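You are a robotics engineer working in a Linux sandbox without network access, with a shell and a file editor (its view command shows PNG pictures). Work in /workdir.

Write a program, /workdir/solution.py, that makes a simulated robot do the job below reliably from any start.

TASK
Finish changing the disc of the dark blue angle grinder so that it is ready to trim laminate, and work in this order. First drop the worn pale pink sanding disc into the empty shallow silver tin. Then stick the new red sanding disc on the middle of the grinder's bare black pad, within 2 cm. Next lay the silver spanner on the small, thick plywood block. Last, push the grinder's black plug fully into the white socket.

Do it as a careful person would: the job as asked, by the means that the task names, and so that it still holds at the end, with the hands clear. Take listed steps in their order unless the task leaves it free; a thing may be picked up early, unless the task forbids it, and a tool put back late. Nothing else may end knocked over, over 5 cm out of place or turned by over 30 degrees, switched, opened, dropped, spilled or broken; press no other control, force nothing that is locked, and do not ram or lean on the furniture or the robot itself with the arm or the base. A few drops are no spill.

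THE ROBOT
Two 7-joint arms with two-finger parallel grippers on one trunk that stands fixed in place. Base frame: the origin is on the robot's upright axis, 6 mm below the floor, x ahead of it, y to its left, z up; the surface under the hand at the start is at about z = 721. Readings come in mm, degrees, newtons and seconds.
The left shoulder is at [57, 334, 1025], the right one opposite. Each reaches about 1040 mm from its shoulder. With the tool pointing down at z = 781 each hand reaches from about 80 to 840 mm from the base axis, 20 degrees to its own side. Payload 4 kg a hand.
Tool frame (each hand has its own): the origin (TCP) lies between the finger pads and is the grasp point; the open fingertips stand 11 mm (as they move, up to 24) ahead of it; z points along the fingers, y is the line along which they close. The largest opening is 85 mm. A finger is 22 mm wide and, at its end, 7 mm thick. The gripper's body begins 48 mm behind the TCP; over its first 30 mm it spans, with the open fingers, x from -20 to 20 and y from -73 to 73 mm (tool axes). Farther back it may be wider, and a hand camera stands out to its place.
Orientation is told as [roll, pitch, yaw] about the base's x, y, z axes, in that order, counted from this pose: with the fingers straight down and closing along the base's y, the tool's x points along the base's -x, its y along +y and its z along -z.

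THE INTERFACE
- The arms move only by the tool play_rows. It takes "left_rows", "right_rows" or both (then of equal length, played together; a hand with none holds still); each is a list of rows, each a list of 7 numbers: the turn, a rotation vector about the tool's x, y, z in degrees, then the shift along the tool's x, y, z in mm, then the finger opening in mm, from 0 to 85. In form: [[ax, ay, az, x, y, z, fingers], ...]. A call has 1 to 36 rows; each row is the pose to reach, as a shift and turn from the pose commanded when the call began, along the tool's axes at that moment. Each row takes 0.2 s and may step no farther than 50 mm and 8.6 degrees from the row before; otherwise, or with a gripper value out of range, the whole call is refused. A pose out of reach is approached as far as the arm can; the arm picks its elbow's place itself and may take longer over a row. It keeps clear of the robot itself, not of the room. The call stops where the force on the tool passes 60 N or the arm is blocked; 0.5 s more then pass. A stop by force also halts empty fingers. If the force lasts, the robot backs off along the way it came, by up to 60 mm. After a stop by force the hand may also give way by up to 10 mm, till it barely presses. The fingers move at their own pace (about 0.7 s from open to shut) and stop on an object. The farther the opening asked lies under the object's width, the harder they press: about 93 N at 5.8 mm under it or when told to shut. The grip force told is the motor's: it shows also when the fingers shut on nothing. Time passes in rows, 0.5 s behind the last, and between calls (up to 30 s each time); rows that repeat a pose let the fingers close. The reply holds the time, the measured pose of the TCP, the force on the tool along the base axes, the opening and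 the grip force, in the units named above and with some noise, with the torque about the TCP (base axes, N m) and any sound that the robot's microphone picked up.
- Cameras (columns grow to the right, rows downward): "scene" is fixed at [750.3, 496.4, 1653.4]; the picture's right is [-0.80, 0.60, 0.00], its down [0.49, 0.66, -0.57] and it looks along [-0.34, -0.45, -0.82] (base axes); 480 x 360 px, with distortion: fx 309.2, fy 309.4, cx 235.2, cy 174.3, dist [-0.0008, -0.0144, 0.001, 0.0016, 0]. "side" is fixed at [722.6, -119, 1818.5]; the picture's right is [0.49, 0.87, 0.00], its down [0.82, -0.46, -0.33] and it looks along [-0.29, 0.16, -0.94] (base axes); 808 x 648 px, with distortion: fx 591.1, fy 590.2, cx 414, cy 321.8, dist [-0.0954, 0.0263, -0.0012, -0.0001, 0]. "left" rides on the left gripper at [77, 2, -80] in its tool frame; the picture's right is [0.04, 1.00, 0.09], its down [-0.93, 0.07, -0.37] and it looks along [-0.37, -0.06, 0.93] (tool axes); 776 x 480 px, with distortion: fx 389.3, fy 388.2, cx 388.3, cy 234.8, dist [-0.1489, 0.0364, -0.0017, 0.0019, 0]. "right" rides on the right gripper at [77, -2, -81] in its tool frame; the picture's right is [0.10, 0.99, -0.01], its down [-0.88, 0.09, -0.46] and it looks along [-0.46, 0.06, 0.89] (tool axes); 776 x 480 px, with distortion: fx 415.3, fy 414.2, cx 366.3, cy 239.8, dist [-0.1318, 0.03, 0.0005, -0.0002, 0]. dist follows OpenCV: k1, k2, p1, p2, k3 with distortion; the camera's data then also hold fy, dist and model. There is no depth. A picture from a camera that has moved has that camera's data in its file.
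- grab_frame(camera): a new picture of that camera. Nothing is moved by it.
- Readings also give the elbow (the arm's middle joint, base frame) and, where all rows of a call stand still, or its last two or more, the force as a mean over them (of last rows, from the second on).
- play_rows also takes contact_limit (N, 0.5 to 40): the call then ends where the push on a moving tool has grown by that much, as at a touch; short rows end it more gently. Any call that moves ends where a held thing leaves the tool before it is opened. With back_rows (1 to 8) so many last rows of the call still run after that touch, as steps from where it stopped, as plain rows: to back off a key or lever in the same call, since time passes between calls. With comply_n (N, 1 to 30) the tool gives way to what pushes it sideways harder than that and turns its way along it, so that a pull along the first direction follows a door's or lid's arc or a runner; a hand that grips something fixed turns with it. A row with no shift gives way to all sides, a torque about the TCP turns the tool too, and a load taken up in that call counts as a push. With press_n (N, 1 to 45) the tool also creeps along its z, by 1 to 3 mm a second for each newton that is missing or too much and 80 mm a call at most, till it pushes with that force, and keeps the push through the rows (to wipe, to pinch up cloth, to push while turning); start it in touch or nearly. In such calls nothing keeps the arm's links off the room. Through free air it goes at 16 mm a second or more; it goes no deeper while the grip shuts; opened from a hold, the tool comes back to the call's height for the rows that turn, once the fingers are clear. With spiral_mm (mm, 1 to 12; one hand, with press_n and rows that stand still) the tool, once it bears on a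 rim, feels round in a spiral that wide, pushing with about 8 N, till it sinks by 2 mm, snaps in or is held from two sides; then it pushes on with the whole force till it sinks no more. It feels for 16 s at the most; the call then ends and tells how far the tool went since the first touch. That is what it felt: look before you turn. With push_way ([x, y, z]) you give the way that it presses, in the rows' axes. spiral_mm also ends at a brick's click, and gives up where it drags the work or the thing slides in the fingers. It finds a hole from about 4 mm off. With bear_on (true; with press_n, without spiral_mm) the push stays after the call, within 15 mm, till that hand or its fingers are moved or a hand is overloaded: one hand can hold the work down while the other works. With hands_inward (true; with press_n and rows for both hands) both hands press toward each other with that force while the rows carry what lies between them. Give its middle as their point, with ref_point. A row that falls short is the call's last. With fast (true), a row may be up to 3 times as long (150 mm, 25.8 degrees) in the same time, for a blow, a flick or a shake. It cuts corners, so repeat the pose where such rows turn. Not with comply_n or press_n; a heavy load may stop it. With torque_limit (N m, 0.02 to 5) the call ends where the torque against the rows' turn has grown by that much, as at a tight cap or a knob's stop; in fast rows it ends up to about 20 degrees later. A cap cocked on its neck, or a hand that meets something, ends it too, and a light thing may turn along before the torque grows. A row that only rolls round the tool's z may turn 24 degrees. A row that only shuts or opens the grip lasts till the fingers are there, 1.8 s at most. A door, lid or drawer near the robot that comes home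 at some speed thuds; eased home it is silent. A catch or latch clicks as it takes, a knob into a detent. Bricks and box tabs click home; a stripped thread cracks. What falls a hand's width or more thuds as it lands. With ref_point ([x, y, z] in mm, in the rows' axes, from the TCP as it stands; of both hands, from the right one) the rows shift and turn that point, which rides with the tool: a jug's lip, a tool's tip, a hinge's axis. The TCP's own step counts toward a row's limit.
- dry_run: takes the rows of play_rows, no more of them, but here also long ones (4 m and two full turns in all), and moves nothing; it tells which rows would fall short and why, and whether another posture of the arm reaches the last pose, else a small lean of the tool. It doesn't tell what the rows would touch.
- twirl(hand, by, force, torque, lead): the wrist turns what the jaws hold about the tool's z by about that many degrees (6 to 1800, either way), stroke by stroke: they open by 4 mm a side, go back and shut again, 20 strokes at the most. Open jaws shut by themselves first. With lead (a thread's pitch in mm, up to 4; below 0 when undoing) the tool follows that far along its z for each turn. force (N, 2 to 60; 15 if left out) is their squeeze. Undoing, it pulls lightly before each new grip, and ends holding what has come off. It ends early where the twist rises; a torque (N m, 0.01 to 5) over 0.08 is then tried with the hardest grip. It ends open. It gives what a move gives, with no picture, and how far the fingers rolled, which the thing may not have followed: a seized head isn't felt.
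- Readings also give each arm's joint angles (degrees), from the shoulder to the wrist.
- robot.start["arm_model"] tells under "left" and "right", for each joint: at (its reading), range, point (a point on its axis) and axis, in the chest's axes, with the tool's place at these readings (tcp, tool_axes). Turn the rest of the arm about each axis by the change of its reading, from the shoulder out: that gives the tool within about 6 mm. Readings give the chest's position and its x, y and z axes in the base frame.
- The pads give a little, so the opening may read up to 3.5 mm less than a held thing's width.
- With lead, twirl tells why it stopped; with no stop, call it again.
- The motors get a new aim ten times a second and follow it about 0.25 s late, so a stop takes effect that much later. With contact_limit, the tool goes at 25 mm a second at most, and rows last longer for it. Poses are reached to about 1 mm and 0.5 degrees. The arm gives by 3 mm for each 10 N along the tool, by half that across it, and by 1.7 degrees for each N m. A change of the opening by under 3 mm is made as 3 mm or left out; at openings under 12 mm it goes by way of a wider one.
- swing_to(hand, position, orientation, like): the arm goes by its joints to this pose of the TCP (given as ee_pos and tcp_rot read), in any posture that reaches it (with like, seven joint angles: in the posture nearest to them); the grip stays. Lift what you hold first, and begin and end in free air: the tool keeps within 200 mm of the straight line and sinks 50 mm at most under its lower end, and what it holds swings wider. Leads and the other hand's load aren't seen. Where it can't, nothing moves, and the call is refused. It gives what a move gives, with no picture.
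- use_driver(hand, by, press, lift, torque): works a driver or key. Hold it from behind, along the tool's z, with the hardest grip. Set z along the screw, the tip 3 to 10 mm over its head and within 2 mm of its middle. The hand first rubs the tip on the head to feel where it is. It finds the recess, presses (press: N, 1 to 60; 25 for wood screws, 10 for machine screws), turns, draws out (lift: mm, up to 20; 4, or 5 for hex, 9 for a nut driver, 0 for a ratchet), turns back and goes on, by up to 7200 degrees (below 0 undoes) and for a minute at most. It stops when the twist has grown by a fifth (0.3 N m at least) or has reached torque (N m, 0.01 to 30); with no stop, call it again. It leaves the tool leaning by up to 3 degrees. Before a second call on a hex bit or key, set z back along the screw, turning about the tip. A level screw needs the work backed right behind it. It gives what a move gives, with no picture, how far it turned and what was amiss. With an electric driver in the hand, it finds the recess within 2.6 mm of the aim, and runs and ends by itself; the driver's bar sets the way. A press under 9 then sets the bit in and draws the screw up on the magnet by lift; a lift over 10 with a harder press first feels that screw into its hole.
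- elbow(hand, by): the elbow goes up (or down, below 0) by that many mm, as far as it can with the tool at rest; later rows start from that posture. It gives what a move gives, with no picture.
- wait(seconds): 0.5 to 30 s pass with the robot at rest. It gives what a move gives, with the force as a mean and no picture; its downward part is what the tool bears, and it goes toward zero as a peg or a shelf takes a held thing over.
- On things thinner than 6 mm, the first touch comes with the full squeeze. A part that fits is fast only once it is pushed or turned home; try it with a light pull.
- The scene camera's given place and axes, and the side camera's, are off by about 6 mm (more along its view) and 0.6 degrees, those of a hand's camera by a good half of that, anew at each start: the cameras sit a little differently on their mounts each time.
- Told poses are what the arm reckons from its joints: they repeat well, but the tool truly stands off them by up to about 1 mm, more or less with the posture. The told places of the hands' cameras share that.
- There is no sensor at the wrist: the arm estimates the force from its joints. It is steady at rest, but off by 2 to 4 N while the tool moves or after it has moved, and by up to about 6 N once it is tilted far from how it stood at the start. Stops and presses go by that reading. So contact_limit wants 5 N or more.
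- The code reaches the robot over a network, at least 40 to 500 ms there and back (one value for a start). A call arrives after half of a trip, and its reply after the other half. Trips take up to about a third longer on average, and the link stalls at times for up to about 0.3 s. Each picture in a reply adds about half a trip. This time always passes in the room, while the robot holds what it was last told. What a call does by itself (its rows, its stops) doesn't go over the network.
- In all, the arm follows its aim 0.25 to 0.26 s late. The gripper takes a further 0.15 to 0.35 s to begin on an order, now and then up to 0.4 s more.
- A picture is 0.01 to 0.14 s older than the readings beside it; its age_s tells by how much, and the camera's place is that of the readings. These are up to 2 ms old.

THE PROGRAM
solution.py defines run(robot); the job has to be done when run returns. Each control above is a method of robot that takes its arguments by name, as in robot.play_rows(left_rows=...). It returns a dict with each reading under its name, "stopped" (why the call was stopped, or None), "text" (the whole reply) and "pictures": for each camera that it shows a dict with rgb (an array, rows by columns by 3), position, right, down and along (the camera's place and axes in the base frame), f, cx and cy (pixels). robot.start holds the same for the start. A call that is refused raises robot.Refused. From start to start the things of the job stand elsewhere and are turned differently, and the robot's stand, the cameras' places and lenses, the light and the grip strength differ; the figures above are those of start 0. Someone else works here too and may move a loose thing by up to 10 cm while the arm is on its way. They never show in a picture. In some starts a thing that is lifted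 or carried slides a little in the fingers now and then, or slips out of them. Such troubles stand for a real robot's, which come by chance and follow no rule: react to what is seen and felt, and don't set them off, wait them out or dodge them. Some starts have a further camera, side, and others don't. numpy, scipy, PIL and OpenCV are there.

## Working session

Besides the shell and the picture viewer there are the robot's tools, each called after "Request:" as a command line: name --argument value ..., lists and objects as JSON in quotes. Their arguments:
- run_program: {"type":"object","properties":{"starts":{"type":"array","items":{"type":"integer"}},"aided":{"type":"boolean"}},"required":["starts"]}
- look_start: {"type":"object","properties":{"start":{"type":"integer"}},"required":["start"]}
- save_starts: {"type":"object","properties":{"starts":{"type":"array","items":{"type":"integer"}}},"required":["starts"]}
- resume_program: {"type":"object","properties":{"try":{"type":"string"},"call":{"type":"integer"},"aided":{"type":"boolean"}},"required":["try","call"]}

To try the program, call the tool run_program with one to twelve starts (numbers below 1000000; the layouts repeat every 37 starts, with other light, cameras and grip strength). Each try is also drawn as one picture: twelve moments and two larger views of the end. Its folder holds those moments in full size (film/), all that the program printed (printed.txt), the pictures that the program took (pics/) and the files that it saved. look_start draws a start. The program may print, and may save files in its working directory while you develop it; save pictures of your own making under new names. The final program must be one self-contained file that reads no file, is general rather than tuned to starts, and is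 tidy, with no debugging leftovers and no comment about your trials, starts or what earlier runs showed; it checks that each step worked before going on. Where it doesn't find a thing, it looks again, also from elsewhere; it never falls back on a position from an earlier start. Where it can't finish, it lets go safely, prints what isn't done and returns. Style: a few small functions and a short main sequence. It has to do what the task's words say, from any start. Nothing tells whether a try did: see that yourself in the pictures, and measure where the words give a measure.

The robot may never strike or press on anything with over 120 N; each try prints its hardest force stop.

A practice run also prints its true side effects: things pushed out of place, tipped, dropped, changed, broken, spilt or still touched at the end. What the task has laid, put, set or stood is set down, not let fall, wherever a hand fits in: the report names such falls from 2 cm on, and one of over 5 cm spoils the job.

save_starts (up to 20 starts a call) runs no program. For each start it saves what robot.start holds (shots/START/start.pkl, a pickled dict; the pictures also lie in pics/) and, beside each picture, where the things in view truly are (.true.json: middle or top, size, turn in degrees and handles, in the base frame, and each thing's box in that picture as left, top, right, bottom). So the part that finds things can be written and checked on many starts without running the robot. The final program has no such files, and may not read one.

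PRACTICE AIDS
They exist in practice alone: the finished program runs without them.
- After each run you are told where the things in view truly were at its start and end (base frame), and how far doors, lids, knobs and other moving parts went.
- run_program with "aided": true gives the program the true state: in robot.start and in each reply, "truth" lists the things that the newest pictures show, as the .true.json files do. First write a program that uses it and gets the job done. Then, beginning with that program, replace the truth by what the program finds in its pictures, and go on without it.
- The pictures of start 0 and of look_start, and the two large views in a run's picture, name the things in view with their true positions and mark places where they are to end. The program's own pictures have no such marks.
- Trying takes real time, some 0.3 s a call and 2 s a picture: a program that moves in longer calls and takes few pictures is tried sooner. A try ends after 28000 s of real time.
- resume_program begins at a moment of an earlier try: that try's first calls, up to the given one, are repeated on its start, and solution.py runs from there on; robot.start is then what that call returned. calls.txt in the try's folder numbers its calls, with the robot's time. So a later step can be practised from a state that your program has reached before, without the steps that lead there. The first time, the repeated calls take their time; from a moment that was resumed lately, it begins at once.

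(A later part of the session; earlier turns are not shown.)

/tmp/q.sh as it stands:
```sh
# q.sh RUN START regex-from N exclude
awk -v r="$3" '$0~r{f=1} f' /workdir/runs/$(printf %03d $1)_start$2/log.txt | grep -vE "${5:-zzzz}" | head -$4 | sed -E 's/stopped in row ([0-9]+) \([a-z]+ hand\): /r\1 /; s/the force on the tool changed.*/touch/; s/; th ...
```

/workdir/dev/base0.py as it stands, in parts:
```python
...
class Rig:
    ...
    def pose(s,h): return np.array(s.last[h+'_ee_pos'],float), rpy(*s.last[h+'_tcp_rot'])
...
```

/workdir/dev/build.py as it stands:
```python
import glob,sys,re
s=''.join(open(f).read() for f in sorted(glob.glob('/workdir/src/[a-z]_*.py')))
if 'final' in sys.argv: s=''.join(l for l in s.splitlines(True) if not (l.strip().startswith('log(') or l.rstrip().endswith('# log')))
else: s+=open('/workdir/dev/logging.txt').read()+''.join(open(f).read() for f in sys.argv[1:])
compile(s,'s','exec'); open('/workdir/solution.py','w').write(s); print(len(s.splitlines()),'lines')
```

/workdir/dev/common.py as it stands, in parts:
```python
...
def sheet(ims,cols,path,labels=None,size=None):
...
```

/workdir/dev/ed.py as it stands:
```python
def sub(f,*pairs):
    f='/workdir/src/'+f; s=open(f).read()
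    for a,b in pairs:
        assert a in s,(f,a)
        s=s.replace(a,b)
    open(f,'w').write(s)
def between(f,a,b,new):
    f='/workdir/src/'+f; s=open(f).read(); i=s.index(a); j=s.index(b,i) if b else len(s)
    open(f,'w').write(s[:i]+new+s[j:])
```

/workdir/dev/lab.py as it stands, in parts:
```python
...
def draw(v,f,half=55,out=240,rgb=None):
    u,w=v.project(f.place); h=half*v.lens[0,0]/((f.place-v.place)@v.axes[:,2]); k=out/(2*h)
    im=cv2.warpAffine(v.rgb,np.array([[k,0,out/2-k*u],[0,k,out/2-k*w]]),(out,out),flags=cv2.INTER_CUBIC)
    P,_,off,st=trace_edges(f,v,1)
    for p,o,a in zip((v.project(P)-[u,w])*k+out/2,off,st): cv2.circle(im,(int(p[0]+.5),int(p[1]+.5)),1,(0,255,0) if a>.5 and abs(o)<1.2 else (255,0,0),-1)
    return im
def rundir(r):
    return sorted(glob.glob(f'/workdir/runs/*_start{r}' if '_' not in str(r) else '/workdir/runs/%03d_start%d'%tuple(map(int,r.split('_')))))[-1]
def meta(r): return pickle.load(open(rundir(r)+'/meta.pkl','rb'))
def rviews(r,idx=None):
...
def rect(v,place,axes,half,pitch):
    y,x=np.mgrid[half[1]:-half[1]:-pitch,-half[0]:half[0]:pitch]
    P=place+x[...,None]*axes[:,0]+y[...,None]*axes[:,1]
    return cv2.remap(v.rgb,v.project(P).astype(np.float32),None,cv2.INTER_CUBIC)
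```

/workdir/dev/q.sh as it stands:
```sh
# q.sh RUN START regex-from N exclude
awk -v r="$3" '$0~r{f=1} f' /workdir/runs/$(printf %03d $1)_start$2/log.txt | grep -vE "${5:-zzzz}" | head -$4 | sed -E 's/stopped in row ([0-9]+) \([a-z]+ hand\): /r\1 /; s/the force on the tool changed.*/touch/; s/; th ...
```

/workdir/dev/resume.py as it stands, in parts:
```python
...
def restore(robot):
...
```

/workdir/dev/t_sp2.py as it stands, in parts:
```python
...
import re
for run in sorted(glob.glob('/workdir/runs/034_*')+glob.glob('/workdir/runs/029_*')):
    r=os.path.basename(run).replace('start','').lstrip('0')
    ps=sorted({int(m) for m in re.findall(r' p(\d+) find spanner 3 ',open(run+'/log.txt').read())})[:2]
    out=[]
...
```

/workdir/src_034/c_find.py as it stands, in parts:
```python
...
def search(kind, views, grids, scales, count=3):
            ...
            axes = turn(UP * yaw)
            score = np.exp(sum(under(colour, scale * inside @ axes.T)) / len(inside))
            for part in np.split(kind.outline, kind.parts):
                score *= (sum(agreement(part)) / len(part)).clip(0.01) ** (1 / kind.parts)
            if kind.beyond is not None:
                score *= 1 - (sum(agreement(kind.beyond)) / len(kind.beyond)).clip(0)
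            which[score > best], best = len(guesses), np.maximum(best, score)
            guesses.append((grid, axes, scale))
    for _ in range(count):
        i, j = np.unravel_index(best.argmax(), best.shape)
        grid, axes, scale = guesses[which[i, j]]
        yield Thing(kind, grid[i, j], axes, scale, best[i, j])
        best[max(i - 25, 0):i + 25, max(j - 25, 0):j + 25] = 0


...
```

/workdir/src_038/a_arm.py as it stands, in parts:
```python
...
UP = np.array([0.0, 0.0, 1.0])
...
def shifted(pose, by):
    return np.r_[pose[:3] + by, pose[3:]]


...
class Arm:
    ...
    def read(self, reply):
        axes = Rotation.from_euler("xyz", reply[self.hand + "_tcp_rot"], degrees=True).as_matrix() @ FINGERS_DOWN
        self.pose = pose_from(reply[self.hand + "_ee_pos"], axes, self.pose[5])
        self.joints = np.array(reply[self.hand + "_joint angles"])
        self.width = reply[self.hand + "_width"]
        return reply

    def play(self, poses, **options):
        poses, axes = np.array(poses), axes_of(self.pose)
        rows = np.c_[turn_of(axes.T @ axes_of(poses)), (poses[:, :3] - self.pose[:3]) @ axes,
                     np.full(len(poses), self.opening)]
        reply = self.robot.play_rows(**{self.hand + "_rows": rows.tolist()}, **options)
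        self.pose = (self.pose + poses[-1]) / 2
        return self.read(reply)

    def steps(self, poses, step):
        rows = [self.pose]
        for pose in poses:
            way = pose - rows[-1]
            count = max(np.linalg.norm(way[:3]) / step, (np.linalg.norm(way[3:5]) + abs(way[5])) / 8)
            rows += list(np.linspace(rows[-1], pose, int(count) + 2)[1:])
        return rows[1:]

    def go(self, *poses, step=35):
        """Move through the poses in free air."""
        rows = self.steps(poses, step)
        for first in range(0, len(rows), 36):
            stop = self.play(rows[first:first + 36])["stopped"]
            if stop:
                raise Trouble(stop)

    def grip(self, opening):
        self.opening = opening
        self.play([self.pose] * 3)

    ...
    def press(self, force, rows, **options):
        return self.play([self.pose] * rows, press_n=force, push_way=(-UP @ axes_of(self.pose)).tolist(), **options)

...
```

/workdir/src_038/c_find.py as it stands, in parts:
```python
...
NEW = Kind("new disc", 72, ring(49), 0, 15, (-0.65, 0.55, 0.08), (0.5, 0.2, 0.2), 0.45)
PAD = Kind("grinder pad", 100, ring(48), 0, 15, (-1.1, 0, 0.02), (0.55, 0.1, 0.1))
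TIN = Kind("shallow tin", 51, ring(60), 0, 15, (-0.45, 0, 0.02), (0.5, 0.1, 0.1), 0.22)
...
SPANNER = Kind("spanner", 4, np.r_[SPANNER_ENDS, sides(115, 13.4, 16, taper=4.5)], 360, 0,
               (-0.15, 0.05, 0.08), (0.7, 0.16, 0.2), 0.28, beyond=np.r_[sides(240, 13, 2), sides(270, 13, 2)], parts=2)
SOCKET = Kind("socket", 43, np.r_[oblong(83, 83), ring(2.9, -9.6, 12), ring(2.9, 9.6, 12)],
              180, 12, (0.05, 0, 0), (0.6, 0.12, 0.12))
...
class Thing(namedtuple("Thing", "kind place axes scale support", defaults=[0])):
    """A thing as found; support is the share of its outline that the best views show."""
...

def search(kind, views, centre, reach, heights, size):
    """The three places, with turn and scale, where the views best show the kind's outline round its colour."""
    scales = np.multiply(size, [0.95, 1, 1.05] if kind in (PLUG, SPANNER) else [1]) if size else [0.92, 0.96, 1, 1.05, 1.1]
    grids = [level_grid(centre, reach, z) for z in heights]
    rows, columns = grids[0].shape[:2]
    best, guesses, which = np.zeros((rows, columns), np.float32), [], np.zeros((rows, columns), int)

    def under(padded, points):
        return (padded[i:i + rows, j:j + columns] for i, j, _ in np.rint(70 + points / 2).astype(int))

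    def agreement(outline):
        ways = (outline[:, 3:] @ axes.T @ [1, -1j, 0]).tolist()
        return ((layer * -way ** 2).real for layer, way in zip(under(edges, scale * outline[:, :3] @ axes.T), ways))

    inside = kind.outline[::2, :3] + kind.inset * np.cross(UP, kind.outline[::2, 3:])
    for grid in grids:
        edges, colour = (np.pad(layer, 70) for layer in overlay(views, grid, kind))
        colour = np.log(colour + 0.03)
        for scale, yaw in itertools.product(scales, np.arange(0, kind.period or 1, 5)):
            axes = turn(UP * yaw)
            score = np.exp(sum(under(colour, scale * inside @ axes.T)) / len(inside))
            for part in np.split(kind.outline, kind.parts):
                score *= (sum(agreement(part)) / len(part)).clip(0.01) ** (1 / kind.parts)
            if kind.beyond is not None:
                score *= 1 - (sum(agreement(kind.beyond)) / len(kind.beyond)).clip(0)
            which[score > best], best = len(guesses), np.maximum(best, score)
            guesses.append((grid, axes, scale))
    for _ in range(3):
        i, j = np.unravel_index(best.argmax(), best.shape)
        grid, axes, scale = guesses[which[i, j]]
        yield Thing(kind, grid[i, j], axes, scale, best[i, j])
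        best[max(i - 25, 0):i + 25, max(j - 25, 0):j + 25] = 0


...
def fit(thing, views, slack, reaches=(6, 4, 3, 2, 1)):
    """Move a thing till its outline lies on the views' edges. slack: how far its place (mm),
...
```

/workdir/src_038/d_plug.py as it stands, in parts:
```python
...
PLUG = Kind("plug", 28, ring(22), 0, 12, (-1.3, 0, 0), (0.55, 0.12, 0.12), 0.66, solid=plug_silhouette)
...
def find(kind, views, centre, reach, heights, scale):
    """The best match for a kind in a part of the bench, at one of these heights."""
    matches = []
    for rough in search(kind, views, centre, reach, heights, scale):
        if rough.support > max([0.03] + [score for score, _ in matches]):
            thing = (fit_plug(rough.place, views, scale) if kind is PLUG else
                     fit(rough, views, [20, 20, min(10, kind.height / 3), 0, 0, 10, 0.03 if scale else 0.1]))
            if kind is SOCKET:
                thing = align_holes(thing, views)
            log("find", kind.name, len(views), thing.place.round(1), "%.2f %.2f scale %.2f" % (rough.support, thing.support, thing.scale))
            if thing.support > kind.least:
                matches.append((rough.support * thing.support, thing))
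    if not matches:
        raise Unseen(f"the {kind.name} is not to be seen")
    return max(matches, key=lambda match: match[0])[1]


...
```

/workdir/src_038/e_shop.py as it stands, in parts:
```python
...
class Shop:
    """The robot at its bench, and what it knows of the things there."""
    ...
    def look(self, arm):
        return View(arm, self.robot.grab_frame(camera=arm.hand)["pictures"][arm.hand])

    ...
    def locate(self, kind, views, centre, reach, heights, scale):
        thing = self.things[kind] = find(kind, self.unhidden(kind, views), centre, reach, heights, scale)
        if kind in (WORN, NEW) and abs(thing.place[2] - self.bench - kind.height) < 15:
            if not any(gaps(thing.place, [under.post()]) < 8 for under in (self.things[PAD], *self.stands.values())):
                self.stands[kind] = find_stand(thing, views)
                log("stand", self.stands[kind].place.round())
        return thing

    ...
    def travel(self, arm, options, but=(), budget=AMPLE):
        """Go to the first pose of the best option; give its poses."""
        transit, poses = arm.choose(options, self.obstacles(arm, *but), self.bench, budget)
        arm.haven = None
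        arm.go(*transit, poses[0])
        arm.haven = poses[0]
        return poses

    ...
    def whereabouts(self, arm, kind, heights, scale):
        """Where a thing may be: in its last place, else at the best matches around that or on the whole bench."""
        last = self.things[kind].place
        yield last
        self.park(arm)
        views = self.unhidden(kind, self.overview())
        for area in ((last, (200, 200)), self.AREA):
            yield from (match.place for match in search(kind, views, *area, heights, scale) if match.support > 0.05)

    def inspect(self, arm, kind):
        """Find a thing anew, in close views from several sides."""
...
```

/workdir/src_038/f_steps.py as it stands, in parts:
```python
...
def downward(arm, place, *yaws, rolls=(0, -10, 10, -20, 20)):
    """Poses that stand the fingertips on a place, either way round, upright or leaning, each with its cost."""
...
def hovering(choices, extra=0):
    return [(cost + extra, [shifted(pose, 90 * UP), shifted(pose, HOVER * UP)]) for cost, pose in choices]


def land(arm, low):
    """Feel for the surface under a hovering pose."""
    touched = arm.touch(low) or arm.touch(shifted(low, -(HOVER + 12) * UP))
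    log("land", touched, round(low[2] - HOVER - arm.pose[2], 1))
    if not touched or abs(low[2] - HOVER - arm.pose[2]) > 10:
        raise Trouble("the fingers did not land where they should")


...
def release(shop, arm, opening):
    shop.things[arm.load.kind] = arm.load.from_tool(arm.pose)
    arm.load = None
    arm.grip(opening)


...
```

```bash
cd /workdir/dev && python3 - <<'E'
from lab import *
ims=[]
for r,idx in(('38_102',range(40,43)),('38_106',range(40,43))):
    for v in rviews(r,idx):
        b=v.pic['things']['plywood block']; ims.append(rect(v,b[0]+4*UP,b[1],(130,100),0.65))
sheet(ims,3,'/tmp/a.png',['']*6,(400,308))
E
```

```text
(no output)
```

View /tmp/a.png

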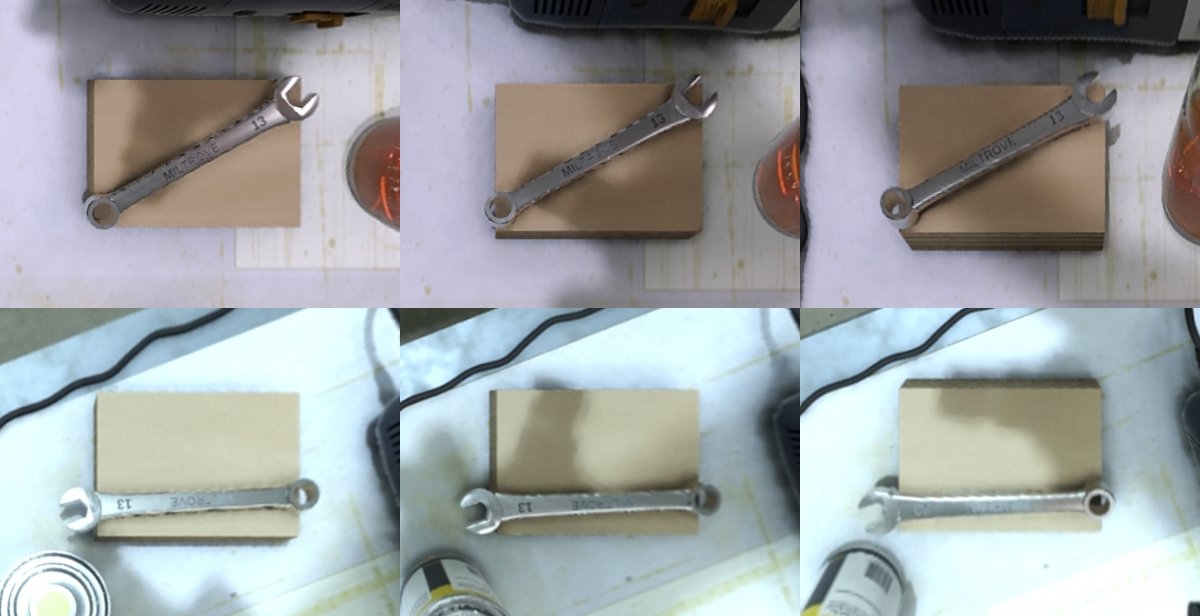

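```bash
cd /workdir && sh dev/q.sh 38 106 "c118 p38" 16 "zzz" | cut -c1-120; cd dev; python3 - <<'E'
from ed import *
sub('c_find.py',('''def search(kind, views, centre, reach, heights, size):
    """The three places,''','''def search(kind, views, centre, reach, heights, size, count=8, spacing=8):
    """The few places,'''),('for _ in range(3):\n        i, j','for _ in range(count):\n        i, j'),
('best[max(i - 25, 0):i + 25, max(j - 25, 0):j + 25] = 0','best[max(i - spacing, 0):i + spacing, max(j - spacing, 0):j + spacing] = 0'))
sub('d_plug.py',('search(kind, views, centre, reach, heights, scale):','search(kind, views, centre, reach, heights, scale, *((10, 8) if kind is SPANNER else ())):'),
('rough.support * thing.support, thing','rough.support * thing.support ** kind.parts, thing'))
sub('c_find.py',('count=8, spacing=8','count=3, spacing=25'))
E
cat > t_sp3.py <<'E'
from lab import *
import re
K={k.name:k for k in globals().values() if isinstance(k,Kind)}
ALL=[]
def log(k,*a):
    if k=='find': ALL.append((a[2],*map(float,a[3].split()[:2])))
C=[((-0.15,0.05,0.08),(0.7,0.16,0.2)),((-0.3,0.07,0.08),(0.9,0.22,0.25))]
for run in sorted(glob.glob('/workdir/runs/038_*')+glob.glob('/workdir/runs/034_*')+glob.glob('/workdir/runs/037_*')):
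    r=os.path.basename(run).replace('start','').lstrip('0')
    ps=sorted({int(m) for m in re.findall(r' p(\d+) find spanner 3 ',open(run+'/log.txt').read())})[:3 if r[:2]=='38' else 2]
    out=[]
    for p in ps:
        V=rviews(r,range(p-3,p)); M=V[-1].pic; sc=M['things']['grinder pad'][2]; known=M['things']['spanner'][0]
        shop=Shop.__new__(Shop); shop.bench=M['bench']; shop.scale=sc
        shop.things={K[n]:Thing(K[n],*t) for n,t in M['things'].items()}; shop.stands={K[n]:Thing(K[n],*t) for n,t in M['stands'].items()}
        H=shop.bench+sc*np.array([4,21]); SPANNER.least=0; o=[]
        for SPANNER.colour,SPANNER.spread in C:
            ALL.clear(); t=shop.locate(SPANNER,V,known,(130,130),H,sc)
            same=[abs((a[0]-t.place)@t.axes[:,1])<8 for a in ALL]; rank=same.index(True)
            rival=max([a[1]*a[2]**2 for a,s in zip(ALL,same) if not s]+[.001]); me=max(a[1]*a[2]**2 for a in ALL)
            o.append((t.support,rank,me/rival))
        if min(x[2] for x in o)<4 or max(x[1] for x in o): out.append('p%d '%p+' '.join('%.2f#%d x%.1f'%x for x in o))
    if out: print(r,' | '.join(out),flush=True)
E
python3 t_sp3.py
```

```text
 291 c118 p38 find spanner 3 [631.4 111.7 689.4] 0.32 0.44 scale 1.00
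 294 c119 p38 choose left [631 112 799 0 -0 46] cost 12 gap 16 (18) play 29
 300 c121 p39 stayed spanner [1.5 1.3] 0.48
 312 c123 p39  left [631.3 110.9 709.3 -0.3 -0 46.2] w 32.0 F [-3.2, -1.7, 3.2] r13 touch
 312 c123 p39 land True 0.1
 314 c124 p39 grasp [631.4 111.2 710.4 -0.2 -0.1 46.2] w 12.9
 316 c125 p39 choose left [411 240 814 -0 -0 74] cost 23 gap 12 (18) play 23
 320 c127 p39 load [411.3 242 793.9] w 12.9
 320 c127 p40 stayed plywood block [-0.4 -0.6] 0.49
 329 c128 p40  left [410.6 238.7 742.4 -0.5 -0.2 73.8] w 12.2 F [-3.1, 1.0, 1.4] 
 331 c129 p40  left [411.8 239.5 733 -0.3 -0.5 73.8] w 0.0 F [-1.3, 0.4, 2.3] r9 touch
 331 c129 p40 land True -9.1
 338 c133 p40 choose left [446 179 886 4 2 120] cost 4 gap 38 (18) play 40
 341 c135 p41 choose left [376 179 886 4 -2 60] cost 4 gap 58 (18) play 28
 346 c137 p42 choose left [345 264 886 -2 -5 -20] cost 4 gap 113 (12) play 15
 350 c139 p43 find spanner 3 [444 216.3 705.2] 0.31 0.37 scale 0.90Traceback (most recent call last):
  File "/workdir/dev/t_sp3.py", line 19, in <module>
    same=[abs((a[0]-t.place)@t.axes[:,1])<8 for a in ALL]; rank=same.index(True)
                                                                ~~~~~~~~~~^^^^^^
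ValueError: True is not in list
```

```bash
cd /workdir && sed -i 's/@t.axes\[:,1\])<8 for a in ALL\]/@t.axes[:,1])<8 for a in ALL]+[True]/; s/^C=\[/CC=[/; s/ in C:/ in CC:/; s/^def log(k,\*a):/def log(k,*a):/' dev/t_sp3.py; sed -i 's/^from lab import \*/exec(open("lab.py").read())/' dev/t_sp3.py; sh dev/q.sh 38 101 "left the tool" 22 "choose left \[.* 89[0-9] |load" | cut -c1-120; cd dev; python3 t_sp3.py; python3 - <<'E'
from lab import *
import re
p=int(re.findall(r' p(\d+) TROUBLE spanner',open(rundir('38_101')+'/log.txt').read())[0]); ims=[]
for v in rviews('38_101',range(p,p+3)):
    b=v.pic['things']['plywood block']; ims.append(rect(v,b[0]+4*UP+20*b[1][:,0],b[1],(130,100),0.65))
sheet(ims,3,'/tmp/a.png',['']*3,(400,308))
E
```

```text
 339 c138 p42  left [467.5 309.4 834.6 -0.1 -0.1 -9.3] w 0.0 F [-2.1, -0.7, -1.4] r18 the held thing left the tool
 339 c138 p42 TROUBLE spanner r18 the held thing left the tool
 344 c141 p42 choose left [397 309 987 0 -5 0] cost 2 gap 36 (18) play 32
 347 c143 p43 choose left [432 249 987 4 -2 60] cost 5 gap 56 (18) play 43
 351 c145 p44 choose left [485 295 999 -6 -8 140] cost 19 gap 24 (18) play 44
 356 c147 p45 find spanner 3 [509 275.2 725.3] 0.21 0.64 scale 0.92
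 356 c147 p45 find spanner 3 [517 394.8 708.5] 0.14 0.24 scale 0.92
 356 c147 p45 find spanner 3 [398 351 708.4] 0.14 0.25 scale 0.92
 356 c147 p45 choose left [528 165 874 20 3 100] cost 38 gap 16 (18) play 35
 361 c149 p46 choose left [474 215 898 4 -2 60] cost 2 gap 23 (18) play 43
 365 c151 p47 choose left [439 275 898 0 -5 0] cost 5 gap 40 (18) play 31
 369 c153 p48 find spanner 3 [513 379.3 708.5] 0.12 0.15 scale 0.97
 369 c153 p48 find spanner 3 [491.2 238.1 724.8] 0.12 0.16 scale 0.98
 369 c153 p48 find spanner 3 [512.2 293.1 708.4] 0.10 0.24 scale 0.97
 369 c153 p48 choose left [ 420 480 1140 0 -0 70] cost 0 gap 69 (18) play 20
 430 c190 p66 choose left [437 275 898 0 -5 0] cost 6 gap 47 (18) play 16
 436 c192 p67 choose left [472 215 898 4 -2 60] cost 3 gap 26 (18) play 42
 440 c194 p68 choose left [527 165 874 20 3 100] cost 36 gap 18 (18) play 43
 444 c196 p69 find spanner 3 [469.8 356.2 724.6] 0.12 0.22 scale 1.02
 444 c196 p69 find spanner 3 [519.6 207.9 708.3] 0.11 0.08 scale 0.92
 444 c196 p69 find spanner 3 [557 362.5 725 ] 0.11 0.18 scale 0.93
 444 c196 p69 choose left [493 329 910 -10 -2 100] cost 53 gap 11 (18) play 34
34_75 p42 0.44#1 x1.4 0.49#0 x1.6
34_76 p46 0.68#1 x7.2 0.68#0 x6.6
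34_77 p38 0.62#0 x1.1 0.65#1 x1.0 | p41 0.65#1 x1.0 0.65#1 x1.1
34_90 p43 0.51#0 x4.9 0.54#0 x2.7
34_92 p41 0.64#0 x2.5 0.64#0 x2.8 | p45 0.30#2 x1.1 0.30#1 x1.3Traceback (most recent call last):
  File "/workdir/dev/t_sp3.py", line 18, in <module>
    ALL.clear(); t=shop.locate(SPANNER,V,known,(130,130),H,sc)
                   ~~~~~~~~~~~^^^^^^^^^^^^^^^^^^^^^^^^^^^^^^^^
  File "/workdir/src/e_shop.py", line 61, in locate
    thing = self.things[kind] = find(kind, self.unhidden(kind, views), centre, reach, heights, scale)
                                ~~~~^^^^^^^^^^^^^^^^^^^^^^^^^^^^^^^^^^^^^^^^^^^^^^^^^^^^^^^^^^^^^^^^^
  File "/workdir/src/d_plug.py", line 69, in find
    for rough in search(kind, views, centre, reach, heights, scale, *((10, 8) if kind is SPANNER else ())):
                 ~~~~~~^^^^^^^^^^^^^^^^^^^^^^^^^^^^^^^^^^^^^^^^^^^^^^^^^^^^^^^^^^^^^^^^^^^^^^^^^^^^^^^^^^^
  File "/workdir/src/c_find.py", line 125, in search
    score *= 1 - (sum(agreement(kind.beyond)) / len(kind.beyond)).clip(0)
                  ~~~^^^^^^^^^^^^^^^^^^^^^^^^
ValueError: operands could not be broadcast together with shapes (130,130) (0,130) 
```

View /tmp/a.png

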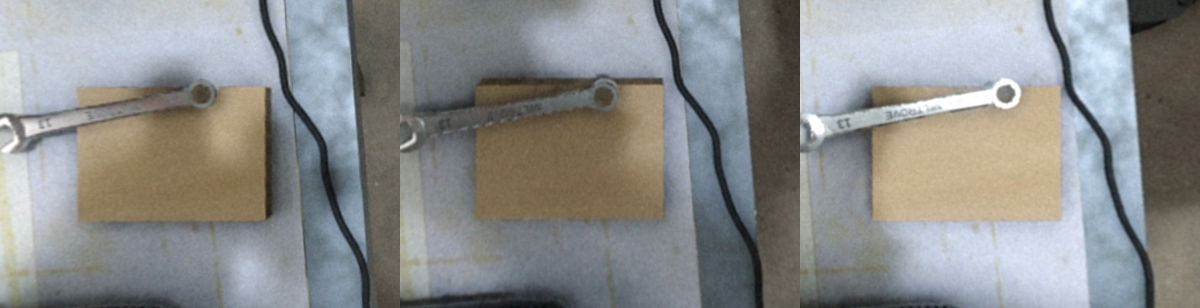

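```bash
cd /workdir/dev && python3 - <<'E'
from ed import *
sub('c_find.py',('np.rint(70 + points / 2)','np.rint(margin + points / 2)'),('np.pad(layer, 70)','np.pad(layer, margin)'),
('    rows, columns = grids[0].shape[:2]\n','    rows, columns, margin = *grids[0].shape[:2], 90\n'))
E
grep -E "find spanner 3|TROUBLE|push|land|on block|stayed" ../runs/038_start101/log.txt | awk '$3!=p||!/find/{print} {p=$3}' | sed -n '6,22p' | sed -E 's/ +/ /g' | cut -c1-90; python3 t_sp3.py | grep -v "^34_[789][0-7]"
```

```text
 212 c91 p32 stayed grinder pad [2.4 0.1] 0.76
 285 c119 p38 land True -1.9
 312 c130 p41 find spanner 3 [607.9 57.2 708.4] 0.33 0.57 scale 0.91
 319 c133 p42 stayed spanner [ 1.4 -0.1] 0.49
 330 c135 p42 land True -0.8
 339 c138 p42 TROUBLE spanner stopped in row 18 (left hand): the held thing left the tool;
 356 c147 p45 find spanner 3 [509. 275.2 725.3] 0.21 0.64 scale 0.92
 369 c153 p48 find spanner 3 [513. 379.3 708.5] 0.12 0.15 scale 0.97
 444 c196 p69 find spanner 3 [469.8 356.2 724.6] 0.12 0.22 scale 1.02
 457 c202 p72 find spanner 3 [507.5 275.6 725.1] 0.22 0.53 scale 0.91
 469 c208 p75 find spanner 3 [491.9 364. 708.3] 0.13 0.15 scale 0.93
 487 c214 p78 find spanner 3 [575.9 381.6 708.2] 0.11 0.22 scale 0.97
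 505 c220 p81 find spanner 3 [516.7 366.8 708.4] 0.14 0.16 scale 0.92
 521 c226 p84 find spanner 3 [695.5 535.1 724.8] 0.16 0.23 scale 0.93
 552 c234 p87 find spanner 3 [ 604.2 -387.3 708.4] 0.21 0.29 scale 0.92
 555 c235 p87 TROUBLE spanner the left arm has no free way there
 563 c239 p87 push [ 625. -406. 708.] [-67. 60. 0.] gain 79
34_98 p38 0.54#0 x3.1 0.54#0 x2.9 | p59 0.54#0 x3.1 0.48#0 x2.7
34_99 p43 0.58#0 x2.4 0.68#0 x9.4
37_75 p3 0.42#0 x1.8 0.42#0 x1.1 | p6 0.34#0 x2.3 0.32#0 x1.4
38_101 p45 0.64#0 x3.1 0.64#0 x3.8 | p48 0.35#3 x1.0 0.57#0 x4.0
38_102 p43 0.62#6 x3.0 0.58#0 x4.7 | p46 0.60#5 x3.4 0.60#0 x5.4
38_104 p38 0.55#0 x2.4 0.55#0 x2.5 | p41 0.53#0 x3.5 0.59#0 x4.6
38_105 p38 0.41#0 x5.1 0.43#0 x3.9
38_106 p38 0.44#0 x2.7 0.53#0 x5.0 | p43 0.62#2 x1.7 0.63#0 x2.5
38_107 p38 0.42#0 x2.2 0.42#0 x2.4 | p42 0.43#0 x3.3 0.57#0 x4.2
38_135 p38 0.58#0 x2.8 0.47#0 x2.3 | p41 0.36#1 x2.5 0.36#0 x2.7 | p62 0.43#1 x6.7 0.43#0 x2.5
```

```bash
cd /workdir/dev && python3 - <<'E'
from ed import *
sub('c_find.py',('(-0.15, 0.05, 0.08), (0.7, 0.16, 0.2)','(-0.3, 0.07, 0.08), (0.9, 0.22, 0.25)'))
sub('e_shop.py',('at the best matches around that or on the whole bench.','at the best matches around that in views from high above.'),
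('''        for area in ((last, (200, 200)), self.AREA):
            yield from (match.place for match in search(kind, views, *area, heights, scale) if match.support > 0.05)
''','''        yield from (match.place for match in search(kind, views, last, (200, 200), heights, scale) if match.support > 0.05)
'''))
E
cat > /tmp/body2.txt <<'E'
def run(robot):
    shop=restore(robot); arm=shop.right; z0=arm.pose[2]
    def show(tag,r): print(tag,arm.pose.round(1),round(arm.pose[2]-z0,1),'w',arm.width,'F',r['right_ft_force'],r['right_ft_torque'],r.get('heard'),(r['stopped'] or '')[:80])
    show('45',arm.press(45,12))
    p=arm.pose
    show('plain',arm.play(arm.steps([shifted(p,-17*UP)],2)+[shifted(p,-17*UP)]*4))
    show('rest',arm.press(2,4))
    release(shop,arm,60); arm.go(shifted(arm.pose,80*UP))
    print(shop.inspect(arm,PLUG).place-shop.things[SOCKET].place)
E
python3 resume.py 38_104 54 /tmp/body2.txt
```

```text
1296 lines
```

Request:
resume_program --try "038_start104" --call 190

```text
start 104: the program ran to its end; ended at 559 s after 14 calls; force stops 1, the hardest at 68 N; side effects: none; picture: runs/039_start104/film.png
truly, at the start (base frame, mm): used sanding disc middle [535.0, -236.0, 909.0], turned 85.0 degrees; shallow tin middle [812.0, -288.0, 811.0], turned 155.0 degrees; new coarse disc middle [543.0, -31.0, 857.0], turned 85.0 degrees; grinder pad face top [763.0, 262.0, 890.0], turned 85.0 degrees; spanner middle [754.0, -68.0, 788.0], turned 41.0 degrees; plywood block middle [544.0, 123.0, 793.0], turned 158.0 degrees; grinder plug middle [510.0, -351.0, 801.0], turned 126.0 degrees; socket middle [358.0, -545.0, 818.0], turned 85.0 degrees; wood stain tin middle [558.0, -233.0, 846.0], turned 85.0 degrees; claw hammer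 middle [539.0, -561.0, 800.0], turned 92.0 degrees; glue spreader middle [713.0, 58.0, 1089.0], turned 100.0 degrees; grinder cord middle [431.0, 202.0, 790.0]; small wax polish tin middle [543.0, -31.0, 820.0], turned 85.0 degrees; amber screw tub middle [723.0, -403.0, 826.0], turned 130.0 degrees; laminate chip middle [653.0, -466.0, 784.0], turned 48.0 degrees; cut-off glue bottle middle [713.0, 58.0, 936.0], turned 75.0 degrees
truly, at the end (base frame, mm): used sanding disc middle [806.0, -290.0, 789.0], turned 113.0 degrees; shallow tin middle [812.0, -288.0, 811.0], turned 155.0 degrees; new coarse disc middle [763.0, 263.0, 890.0], turned 85.0 degrees; grinder pad face top [763.0, 262.0, 890.0], turned 85.0 degrees; spanner middle [547.0, 123.0, 806.0], turned -20.0 degrees; plywood block middle [545.0, 123.0, 793.0], turned 158.0 degrees; grinder plug middle [358.0, -544.0, 832.0], turned 85.0 degrees; socket middle [358.0, -545.0, 818.0], turned 85.0 degrees; claw hammer middle [539.0, -561.0, 800.0], turned 92.0 degrees; laminate chip middle [653.0, -466.0, 784.0], turned 48.0 degrees; wood stain tin middle [558.0, -233.0, 846.0], turned 85.0 degrees
truly, parts that move: grinder switch slides from 0 (shut) to 12 (open) mm: 0 at the start, 0 to 0 on the way, 0 at the end; grinder pad turns from 0 (shut) to 360 (open) degrees: 0 at the start, -0.3 to 0 on the way, -0.2 at the end
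45 [ 358.7 -543.4  863.3   -1.6    0.6 -185. ] -4.1 w 38.0 F [-6.4, 4.4, 43.3] [0.43, 0.56, -0.01] None 
plain [ 358.6 -543.8  858.8   -1.6    0.6 -185. ] -8.6 w 38.0 F [-1.3, 3.1, 3.7] [-0.38, 0.14, -0.09] snap stopped in row 8 (right hand): the force on the tool passed its limit at 68 N (t
rest [ 358.6 -543.8  858.8   -1.6    0.6 -185. ] -8.6 w 38.0 F [-1.9, 3.2, 1.4] [-0.1, 0.11, -0.07] None 
[-0.11301822  0.37332482 15.28061254]
```

```bash
cd /workdir/dev && cat > /tmp/body2.txt <<'E'
def run(robot):
    shop=restore(robot); arm=shop.right; z0=arm.pose[2]
    def show(tag,r): print(tag,arm.pose.round(1),round(arm.pose[2]-z0,1),'F',r['right_ft_force'],r['right_ft_torque'],r.get('heard'),(r['stopped'] or '')[:80]); return r.get('heard')
    done=show('45',arm.press(45,12))
    show('rest',arm.press(2,4))
    arm.grip(46); arm.grip(0)
    done=show('regrip 45',arm.press(45,12))
    if not done: done=show('comply',arm.press(45,12,comply_n=3))
    show('rest',arm.press(2,4))
    release(shop,arm,60); arm.go(shifted(arm.pose,80*UP))
    if not done:
        plug=shop.inspect(arm,PLUG); arm.grip(0)
        above,low=shop.travel(arm,hovering(downward(arm,plug.place+10.7*plug.scale*UP,0,60,120)))
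        land(arm,low); show('landed',arm.play([arm.pose])); show('tips 45',arm.press(45,12)); arm.go(above)
E
python3 resume.py 38_104 54 /tmp/body2.txt; sh q.sh 38 108 "find plug 4" 24 "choose|holes|flips" | cut -c1-130
```

```text
1301 lines
 439 c160 p51 find plug 4 [ 398.1 -181.5 743.5] 0.31 0.68 scale 1.02
 439 c160 p51 in socket [ 34.1 302.7 -9.8] [-0.06 0.67 0.74]
 455 c166 p54 find socket 3 [ 359.8 -480.4 755.2] 0.38 0.73 scale 0.98
 466 c169 p55 stayed plug [ 0.1 -0.5] 0.84
 476 c172 p55 grasp [ 399.5 -172.2 758.7 -32.7 4.3 -144.2] w 38.3
 478 c173 p55  right [ 399.1 -172.3 846.2 -32.7 3.7 -144.2] w 0.0 F [1.2, -2.5, 0.5] r7 the held thing left the tool
 478 c173 p55 TROUBLE plug r7 the held thing left the tool
 506 c185 p59 find plug 4 [ 388.4 -173.8 744.2] 0.36 0.66 scale 1.01
 506 c185 p59 find plug 4 [ 318.2 -129.2 728.8] 0.06 0.35 scale 1.02
 506 c185 p59 find plug 4 [ 308.8 -273.4 756.6] 0.04 0.36 scale 1.01
 625 c231 p81 find plug 4 [ 394.3 -172.8 743.4] 0.27 0.88 scale 1.02
 625 c231 p81 in socket [ 34.5 307.7 -11.8] [-0.13 0.67 0.73]
 641 c237 p84 find socket 3 [ 363.6 -483.3 755.6] 0.36 0.73 scale 0.98
 650 c240 p85 stayed plug [-0.4 -0.5] 0.84
 660 c243 p85 grasp [ 395.1 -163.1 758.8 -32.4 -0.8 -145.8] w 38.1
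 667 c245 p85  right [ 365.3 -486.5 850.8 12.3 -1.3 -184.6] w 37.3 F [-1.0, 3.2, -2.1] 
 667 c246 p85 load [ 364.8 -482.6 833.2] w 37.3
 667 c246 p86 in hand 0 [ 364.8 -482.6 833.2]
 674 c249 p86  right [ 364.8 -486.3 788.9 10.7 -1 -185.2] w 37.3 F [0.0, 0.3, -0.2] snap r5 it sank and bears again, or is held fr
 674 c249 p86 spiral [ 0.7 0.9 -21.8]
 678 c250 p86 press [ 0.7 0.8 -21.8]
 706 c262 p90 find plug 4 [ 363.4 -483.1 768.7] 0.29 0.86 scale 1.02
 706 c262 p90 in socket [-0.2 0.1 13.1] [ 0.01 -0.01 1 ]
```

Request:
resume_program --try "038_start104" --call 190

```text
start 104: the program ran to its end; ended at 543 s after 9 calls; force stops 0; side effects: none; picture: runs/040_start104/film.png
truly, at the start (base frame, mm): used sanding disc middle [535.0, -236.0, 909.0], turned 85.0 degrees; shallow tin middle [812.0, -288.0, 811.0], turned 155.0 degrees; new coarse disc middle [543.0, -31.0, 857.0], turned 85.0 degrees; grinder pad face top [763.0, 262.0, 890.0], turned 85.0 degrees; spanner middle [754.0, -68.0, 788.0], turned 41.0 degrees; plywood block middle [544.0, 123.0, 793.0], turned 158.0 degrees; grinder plug middle [510.0, -351.0, 801.0], turned 126.0 degrees; socket middle [358.0, -545.0, 818.0], turned 85.0 degrees; wood stain tin middle [558.0, -233.0, 846.0], turned 85.0 degrees; claw hammer middle [539.0, -561.0, 800.0], turned 92.0 degrees; glue spreader middle [713.0, 58.0, 1089.0], turned 100.0 degrees; grinder cord middle [431.0, 202.0, 790.0]; small wax polish tin middle [543.0, -31.0, 820.0], turned 85.0 degrees; amber screw tub middle [723.0, -403.0, 826.0], turned 130.0 degrees; laminate chip middle [653.0, -466.0, 784.0], turned 48.0 degrees; cut-off glue bottle middle [713.0, 58.0, 936.0], turned 75.0 degrees
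truly, at the end (base frame, mm): used sanding disc middle [806.0, -290.0, 789.0], turned 113.0 degrees; shallow tin middle [812.0, -288.0, 811.0], turned 155.0 degrees; new coarse disc middle [763.0, 263.0, 890.0], turned 85.0 degrees; grinder pad face top [763.0, 262.0, 890.0], turned 85.0 degrees; spanner middle [547.0, 123.0, 806.0], turned -20.0 degrees; plywood block middle [545.0, 123.0, 793.0], turned 158.0 degrees; grinder plug middle [358.0, -545.0, 832.0], turned 85.0 degrees; socket middle [358.0, -545.0, 818.0], turned 85.0 degrees; claw hammer middle [539.0, -561.0, 800.0], turned 92.0 degrees; laminate chip middle [653.0, -466.0, 784.0], turned 48.0 degrees; wood stain tin middle [558.0, -233.0, 846.0], turned 85.0 degrees; white drawer front middle [726.0, -637.0, 792.0], turned 100.0 degrees; amber screw tub middle [723.0, -403.0, 826.0], turned 130.0 degrees
45 [ 358.7 -543.4  863.3   -1.6    0.6 -185. ] -4.1 F [-6.4, 4.4, 43.3] [0.43, 0.56, -0.01] None 
rest [ 358.7 -543.4  863.3   -1.6    0.6 -185. ] -4.1 F [0.6, -0.9, 1.4] [0.42, 0.06, 0.08] None 
regrip 45 [ 358.8 -543.   863.7   -2.5    0.9 -185. ] -3.7 F [-8.3, 2.1, 44.5] [0.3, 0.57, -0.11] None 
comply [ 358.7 -544.8  858.9   -0.4    0.8 -184.8] -8.5 F [1.4, -0.2, 46.8] [0.25, 0.74, 0.13] snap 
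rest [ 358.7 -544.8  858.9   -0.2    0.9 -184.8] -8.5 F [7.0, -5.3, 0.3] [-0.13, -0.41, -0.09] None
```

```bash
cd /workdir/dev && python3 - <<'E'
from lab import *
S=meta('38_108'); ims=[]
pl=Thing(PLUG,*S[51]['things']['plug']); so=Thing(SOCKET,*S[54]['things']['socket'])
for v in rviews('38_108',range(47,51)): ims.append(draw(v,pl,110,260))
for v in rviews('38_108',range(51,54)): ims.append(draw(v,so,70,260))
sheet(ims,4,'/tmp/a.png',['']*7,(260,260)); print(S[20]['things']['socket'])
E
```

```text
(array([ 364.07, -484.22,  753.27]), array([[ 0.09, -1.  ,  0.  ],
       [ 1.  ,  0.09,  0.  ],
       [ 0.  ,  0.  ,  1.  ]]), np.float64(0.9730490687914954), np.float64(0.923347143461824))
```

View /tmp/a.png

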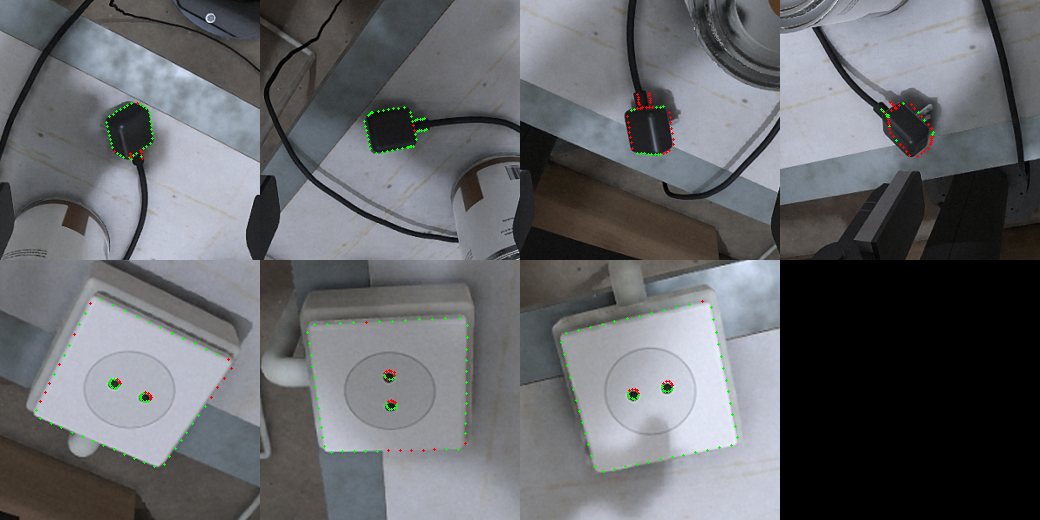

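```bash
cd /workdir/dev && python3 - <<'E'
from lab import *
S=meta('38_108'); print(S[54]['things']['socket'][0],S[84]['things']['socket'][0])
so=Thing(SOCKET,*S[84]['things']['socket']); pl=Thing(PLUG,*S[51]['things']['plug'])
for v in rviews('38_108',[51,52,53,81,82,83]):
    f=fit(so,[v],[10,10,0,0,0,3,0.001]); print(v.i,v.pose.round(),(f.place-so.place)[:2],'%.2f'%f.support,v.pic.get('age_s'))
for v in rviews('38_108',[47,48,49,50,54]):
    f=fit(pl,[v],[10,10,0,0,0,0,0.001]); print(v.i,v.pose.round(),(f.place-pl.place)[:2],'%.2f'%f.support,v.pic.get('age_s'),v.pic['arms']['right'][4].round())
E
grep -E "find socket|  \. " ../runs/038_start108/log.txt | tail -12 | cut -c1-130 | grep -v left
```

```text
[ 359.76 -480.45  755.15] [ 363.58 -483.25  755.59]
51 [ 431. -461.  926.   -2.    5. -160.] [0.9  3.41] 0.55 0.031
52 [ 376. -416.  926.   -5.    1. -100.] [-4.1   2.78] 0.69 0.043
53 [ 342. -476.  939.    3.    9.  -20.] [-3.59  2.54] 0.82 0.025
81 [ 426. -456.  928.   -2.    5. -160.] [-0.07  0.26] 0.77 0.04
82 [ 372. -412.  929.   -5.    1. -100.] [ 0.16 -0.05] 0.78 0.032
83 [ 247. -503.  916.    3.    2.  -60.] [-0.14 -0.39] 0.63 0.045
47 [ 382. -188.  928.   -4.    9.   20.] [ 0.33 -0.  ] 0.75 0.048 [ 51.  24.  38. 106. 166. -66.  13.]
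48 [ 368. -120.  915.   -4.   -2.  -60.] [-0.21 -0.18] 0.96 0.047 [ 83.  28.  63. 112. 156. -56. -69.]
49 [ 469. -156.  916.   -2.    4. -160.] [-0.82  2.12] 0.70 0.027 [  65.   50.   79.   95.  134.  -82. -140.]
50 [ 401. -294.  904.   -1.   -3. -200.] [0.06 5.59] 0.49 0.05 [  66.   46.   96.  122.  130.  -69. -148.]
54 [ 401. -147.  866.  -33.    4. -144.] [ 0.07 -0.51] 0.80 0.044 [  84.   71.   87.   94.  142.  -85. -138.]
   77 c42 p18 find socket 18 [ 364.1 -484.2  753.3] 0.58 0.92 scale 0.97
  455 c166 p54 find socket 3 [ 359.8 -480.4  755.2] 0.38 0.73 scale 0.98
  478 c173 p55    . right [ 399.1 -172.3  846.2  -32.7    3.7 -144.2] w 0.0 F [1.2, -2.5, 0.5]  stopped in row 7 (right hand): the
  641 c237 p84 find socket 3 [ 363.6 -483.3  755.6] 0.36 0.73 scale 0.98
  667 c245 p85    . right [ 365.3 -486.5  850.8   12.3   -1.3 -184.6] w 37.3 F [-1.0, 3.2, -2.1]  
  674 c249 p86    . right [ 364.8 -486.3  788.9   10.7   -1.  -185.2] w 37.3 F [0.0, 0.3, -0.2] snap stopped in row 5 (right hand)
```

```bash
cd /workdir/dev && python3 - <<'E'
from lab import *
V={v.i:v for v in rviews('38_108',[52,82,51,81])}; z=V[52].pic['bench']; ims=[]
for a,b in((52,82),(51,81)):
    c=np.array([380,-450,z]); A=[cv2.cvtColor(rect(V[i],c,np.eye(3),(190,150),0.75),cv2.COLOR_RGB2GRAY) for i in(a,b)]
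    ims.append(np.dstack([A[0],A[1],A[1]]))
sheet(ims,2,'/tmp/a.png',['']*2,(507,400))
E
```

```text
(no output)
```

View /tmp/a.png

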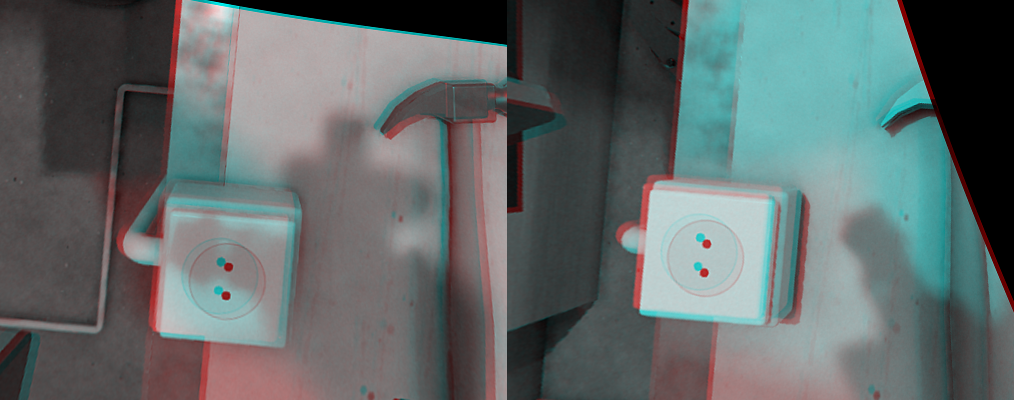

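```bash
cd /workdir/dev && cat > /tmp/body2.txt <<'E'
def run(robot):
    shop=restore(robot); arm=shop.right
    so=Thing(SOCKET,np.array([363.58,-483.25,755.59]),shop.things[SOCKET].axes,0.98)
    r=robot.start
    for i in range(4):
        v=shop.look(arm); f=max((fit(so._replace(place=so.place+d),[v],[10,10,0,0,0,3,0.001]) for d in([0,0,0],[-4,3,0])),key=lambda t:t.support)
        print(r['time_s'],r['chest position'],r['chest axes'][0],r['right_elbow'],r['left_elbow'],r['right_ft_force'],r['left_ft_force'],(f.place-so.place)[:2].round(1),round(f.support,2))
        r=robot.wait(seconds=6)
E
python3 resume.py 38_108 54 /tmp/body2.txt
```

```text
1295 lines
```

Request:
resume_program --try "038_start108" --call 163

```text
start 108: the program ran to its end; ended at 480 s after 8 calls; force stops 0; side effects: none; picture: runs/041_start108/film.png
truly, at the start (base frame, mm): used sanding disc middle [529.0, -202.0, 832.0], turned 85.0 degrees; shallow tin middle [765.0, -244.0, 742.0], turned 68.0 degrees; new coarse disc middle [537.0, -13.0, 788.0], turned 85.0 degrees; grinder pad face top [740.0, 256.0, 814.0], turned 85.0 degrees; spanner middle [773.0, -48.0, 720.0], turned -4.0 degrees; plywood block middle [423.0, 89.0, 725.0], turned 100.0 degrees; grinder plug middle [404.0, -187.0, 738.0], turned 137.0 degrees; socket middle [364.0, -483.0, 747.0], turned 85.0 degrees; glue spreader middle [638.0, 140.0, 997.0], turned 110.0 degrees; wood stain tin middle [549.0, -199.0, 774.0], turned 85.0 degrees; claw hammer middle [530.0, -499.0, 731.0], turned 92.0 degrees; amber screw tub middle [674.0, -392.0, 755.0], turned 79.0 degrees; cut-off glue bottle middle [638.0, 140.0, 856.0], turned 85.0 degrees; laminate chip middle [624.0, -420.0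, 717.0], turned -176.0 degrees; small wax polish tin middle [537.0, -13.0, 752.0], turned 85.0 degrees; grinder switch middle [643.0, 231.0, 746.0], slid to 0.0 (shut 0.0, open 11.0)
truly, at the end (base frame, mm): used sanding disc middle [766.0, -241.0, 721.0], turned 100.0 degrees; shallow tin middle [766.0, -244.0, 742.0], turned 68.0 degrees; new coarse disc middle [737.0, 257.0, 815.0], turned 126.0 degrees; grinder pad face top [740.0, 256.0, 814.0], turned 86.0 degrees; spanner middle [424.0, 84.0, 737.0], turned -79.0 degrees; plywood block middle [423.0, 89.0, 725.0], turned 100.0 degrees; grinder plug middle [404.0, -187.0, 738.0], turned 137.0 degrees; socket middle [364.0, -483.0, 747.0], turned 85.0 degrees; claw hammer middle [530.0, -499.0, 731.0], turned 92.0 degrees; wood stain tin middle [549.0, -199.0, 774.0], turned 85.0 degrees; laminate chip middle [624.0, -420.0, 717.0], turned -176.0 degrees; amber screw tub middle [674.0, -392.0, 755.0], turned 79.0 degrees; white drawer front middle [722.0, -576.0, 724.0], turned 111.0 degrees; glue spreader middle [638.0, 140.0, 997.0], turned 110.0 degrees
truly, parts that move: grinder switch slides from 0 (shut) to 11 (open) mm: 0 at the start, 0 to 0 on the way, 0 at the end; grinder pad turns from 0 (shut) to 360 (open) degrees: -0 at the start, -0 to 0.9 on the way, 0.9 at the end
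449.4 [-0.1, -0.0, 1024.9] [1.0, 0.0, 0.0] [178.1, -232.2, 1417.1] [106.9, 512.0, 1402.1] [0.0, -0.2, 0.7] [0.0, 1.4, 0.3] [-4.1  2.8] 0.69
457.0 [-0.1, -0.0, 1024.9] [1.0, 0.0, 0.0] [178.9, -231.0, 1415.9] [106.9, 512.0, 1402.1] [0.0, -0.2, 0.7] [0.0, 1.3, 0.4] [-4.1  2.7] 0.67
464.6 [-0.1, -0.0, 1024.9] [1.0, 0.0, 0.0] [178.9, -231.0, 1415.9] [106.9, 512.0, 1402.1] [0.0, -0.2, 0.6] [0.0, 1.3, 0.3] [-4.1  2.9] 0.67
472.3 [-0.1, -0.0, 1024.9] [1.0, 0.0, 0.0] [178.9, -231.0, 1415.9] [106.9, 512.0, 1402.1] [0.0, -0.2, 0.6] [0.0, 1.3, 0.3] [-4.1  2.7] 0.71
```

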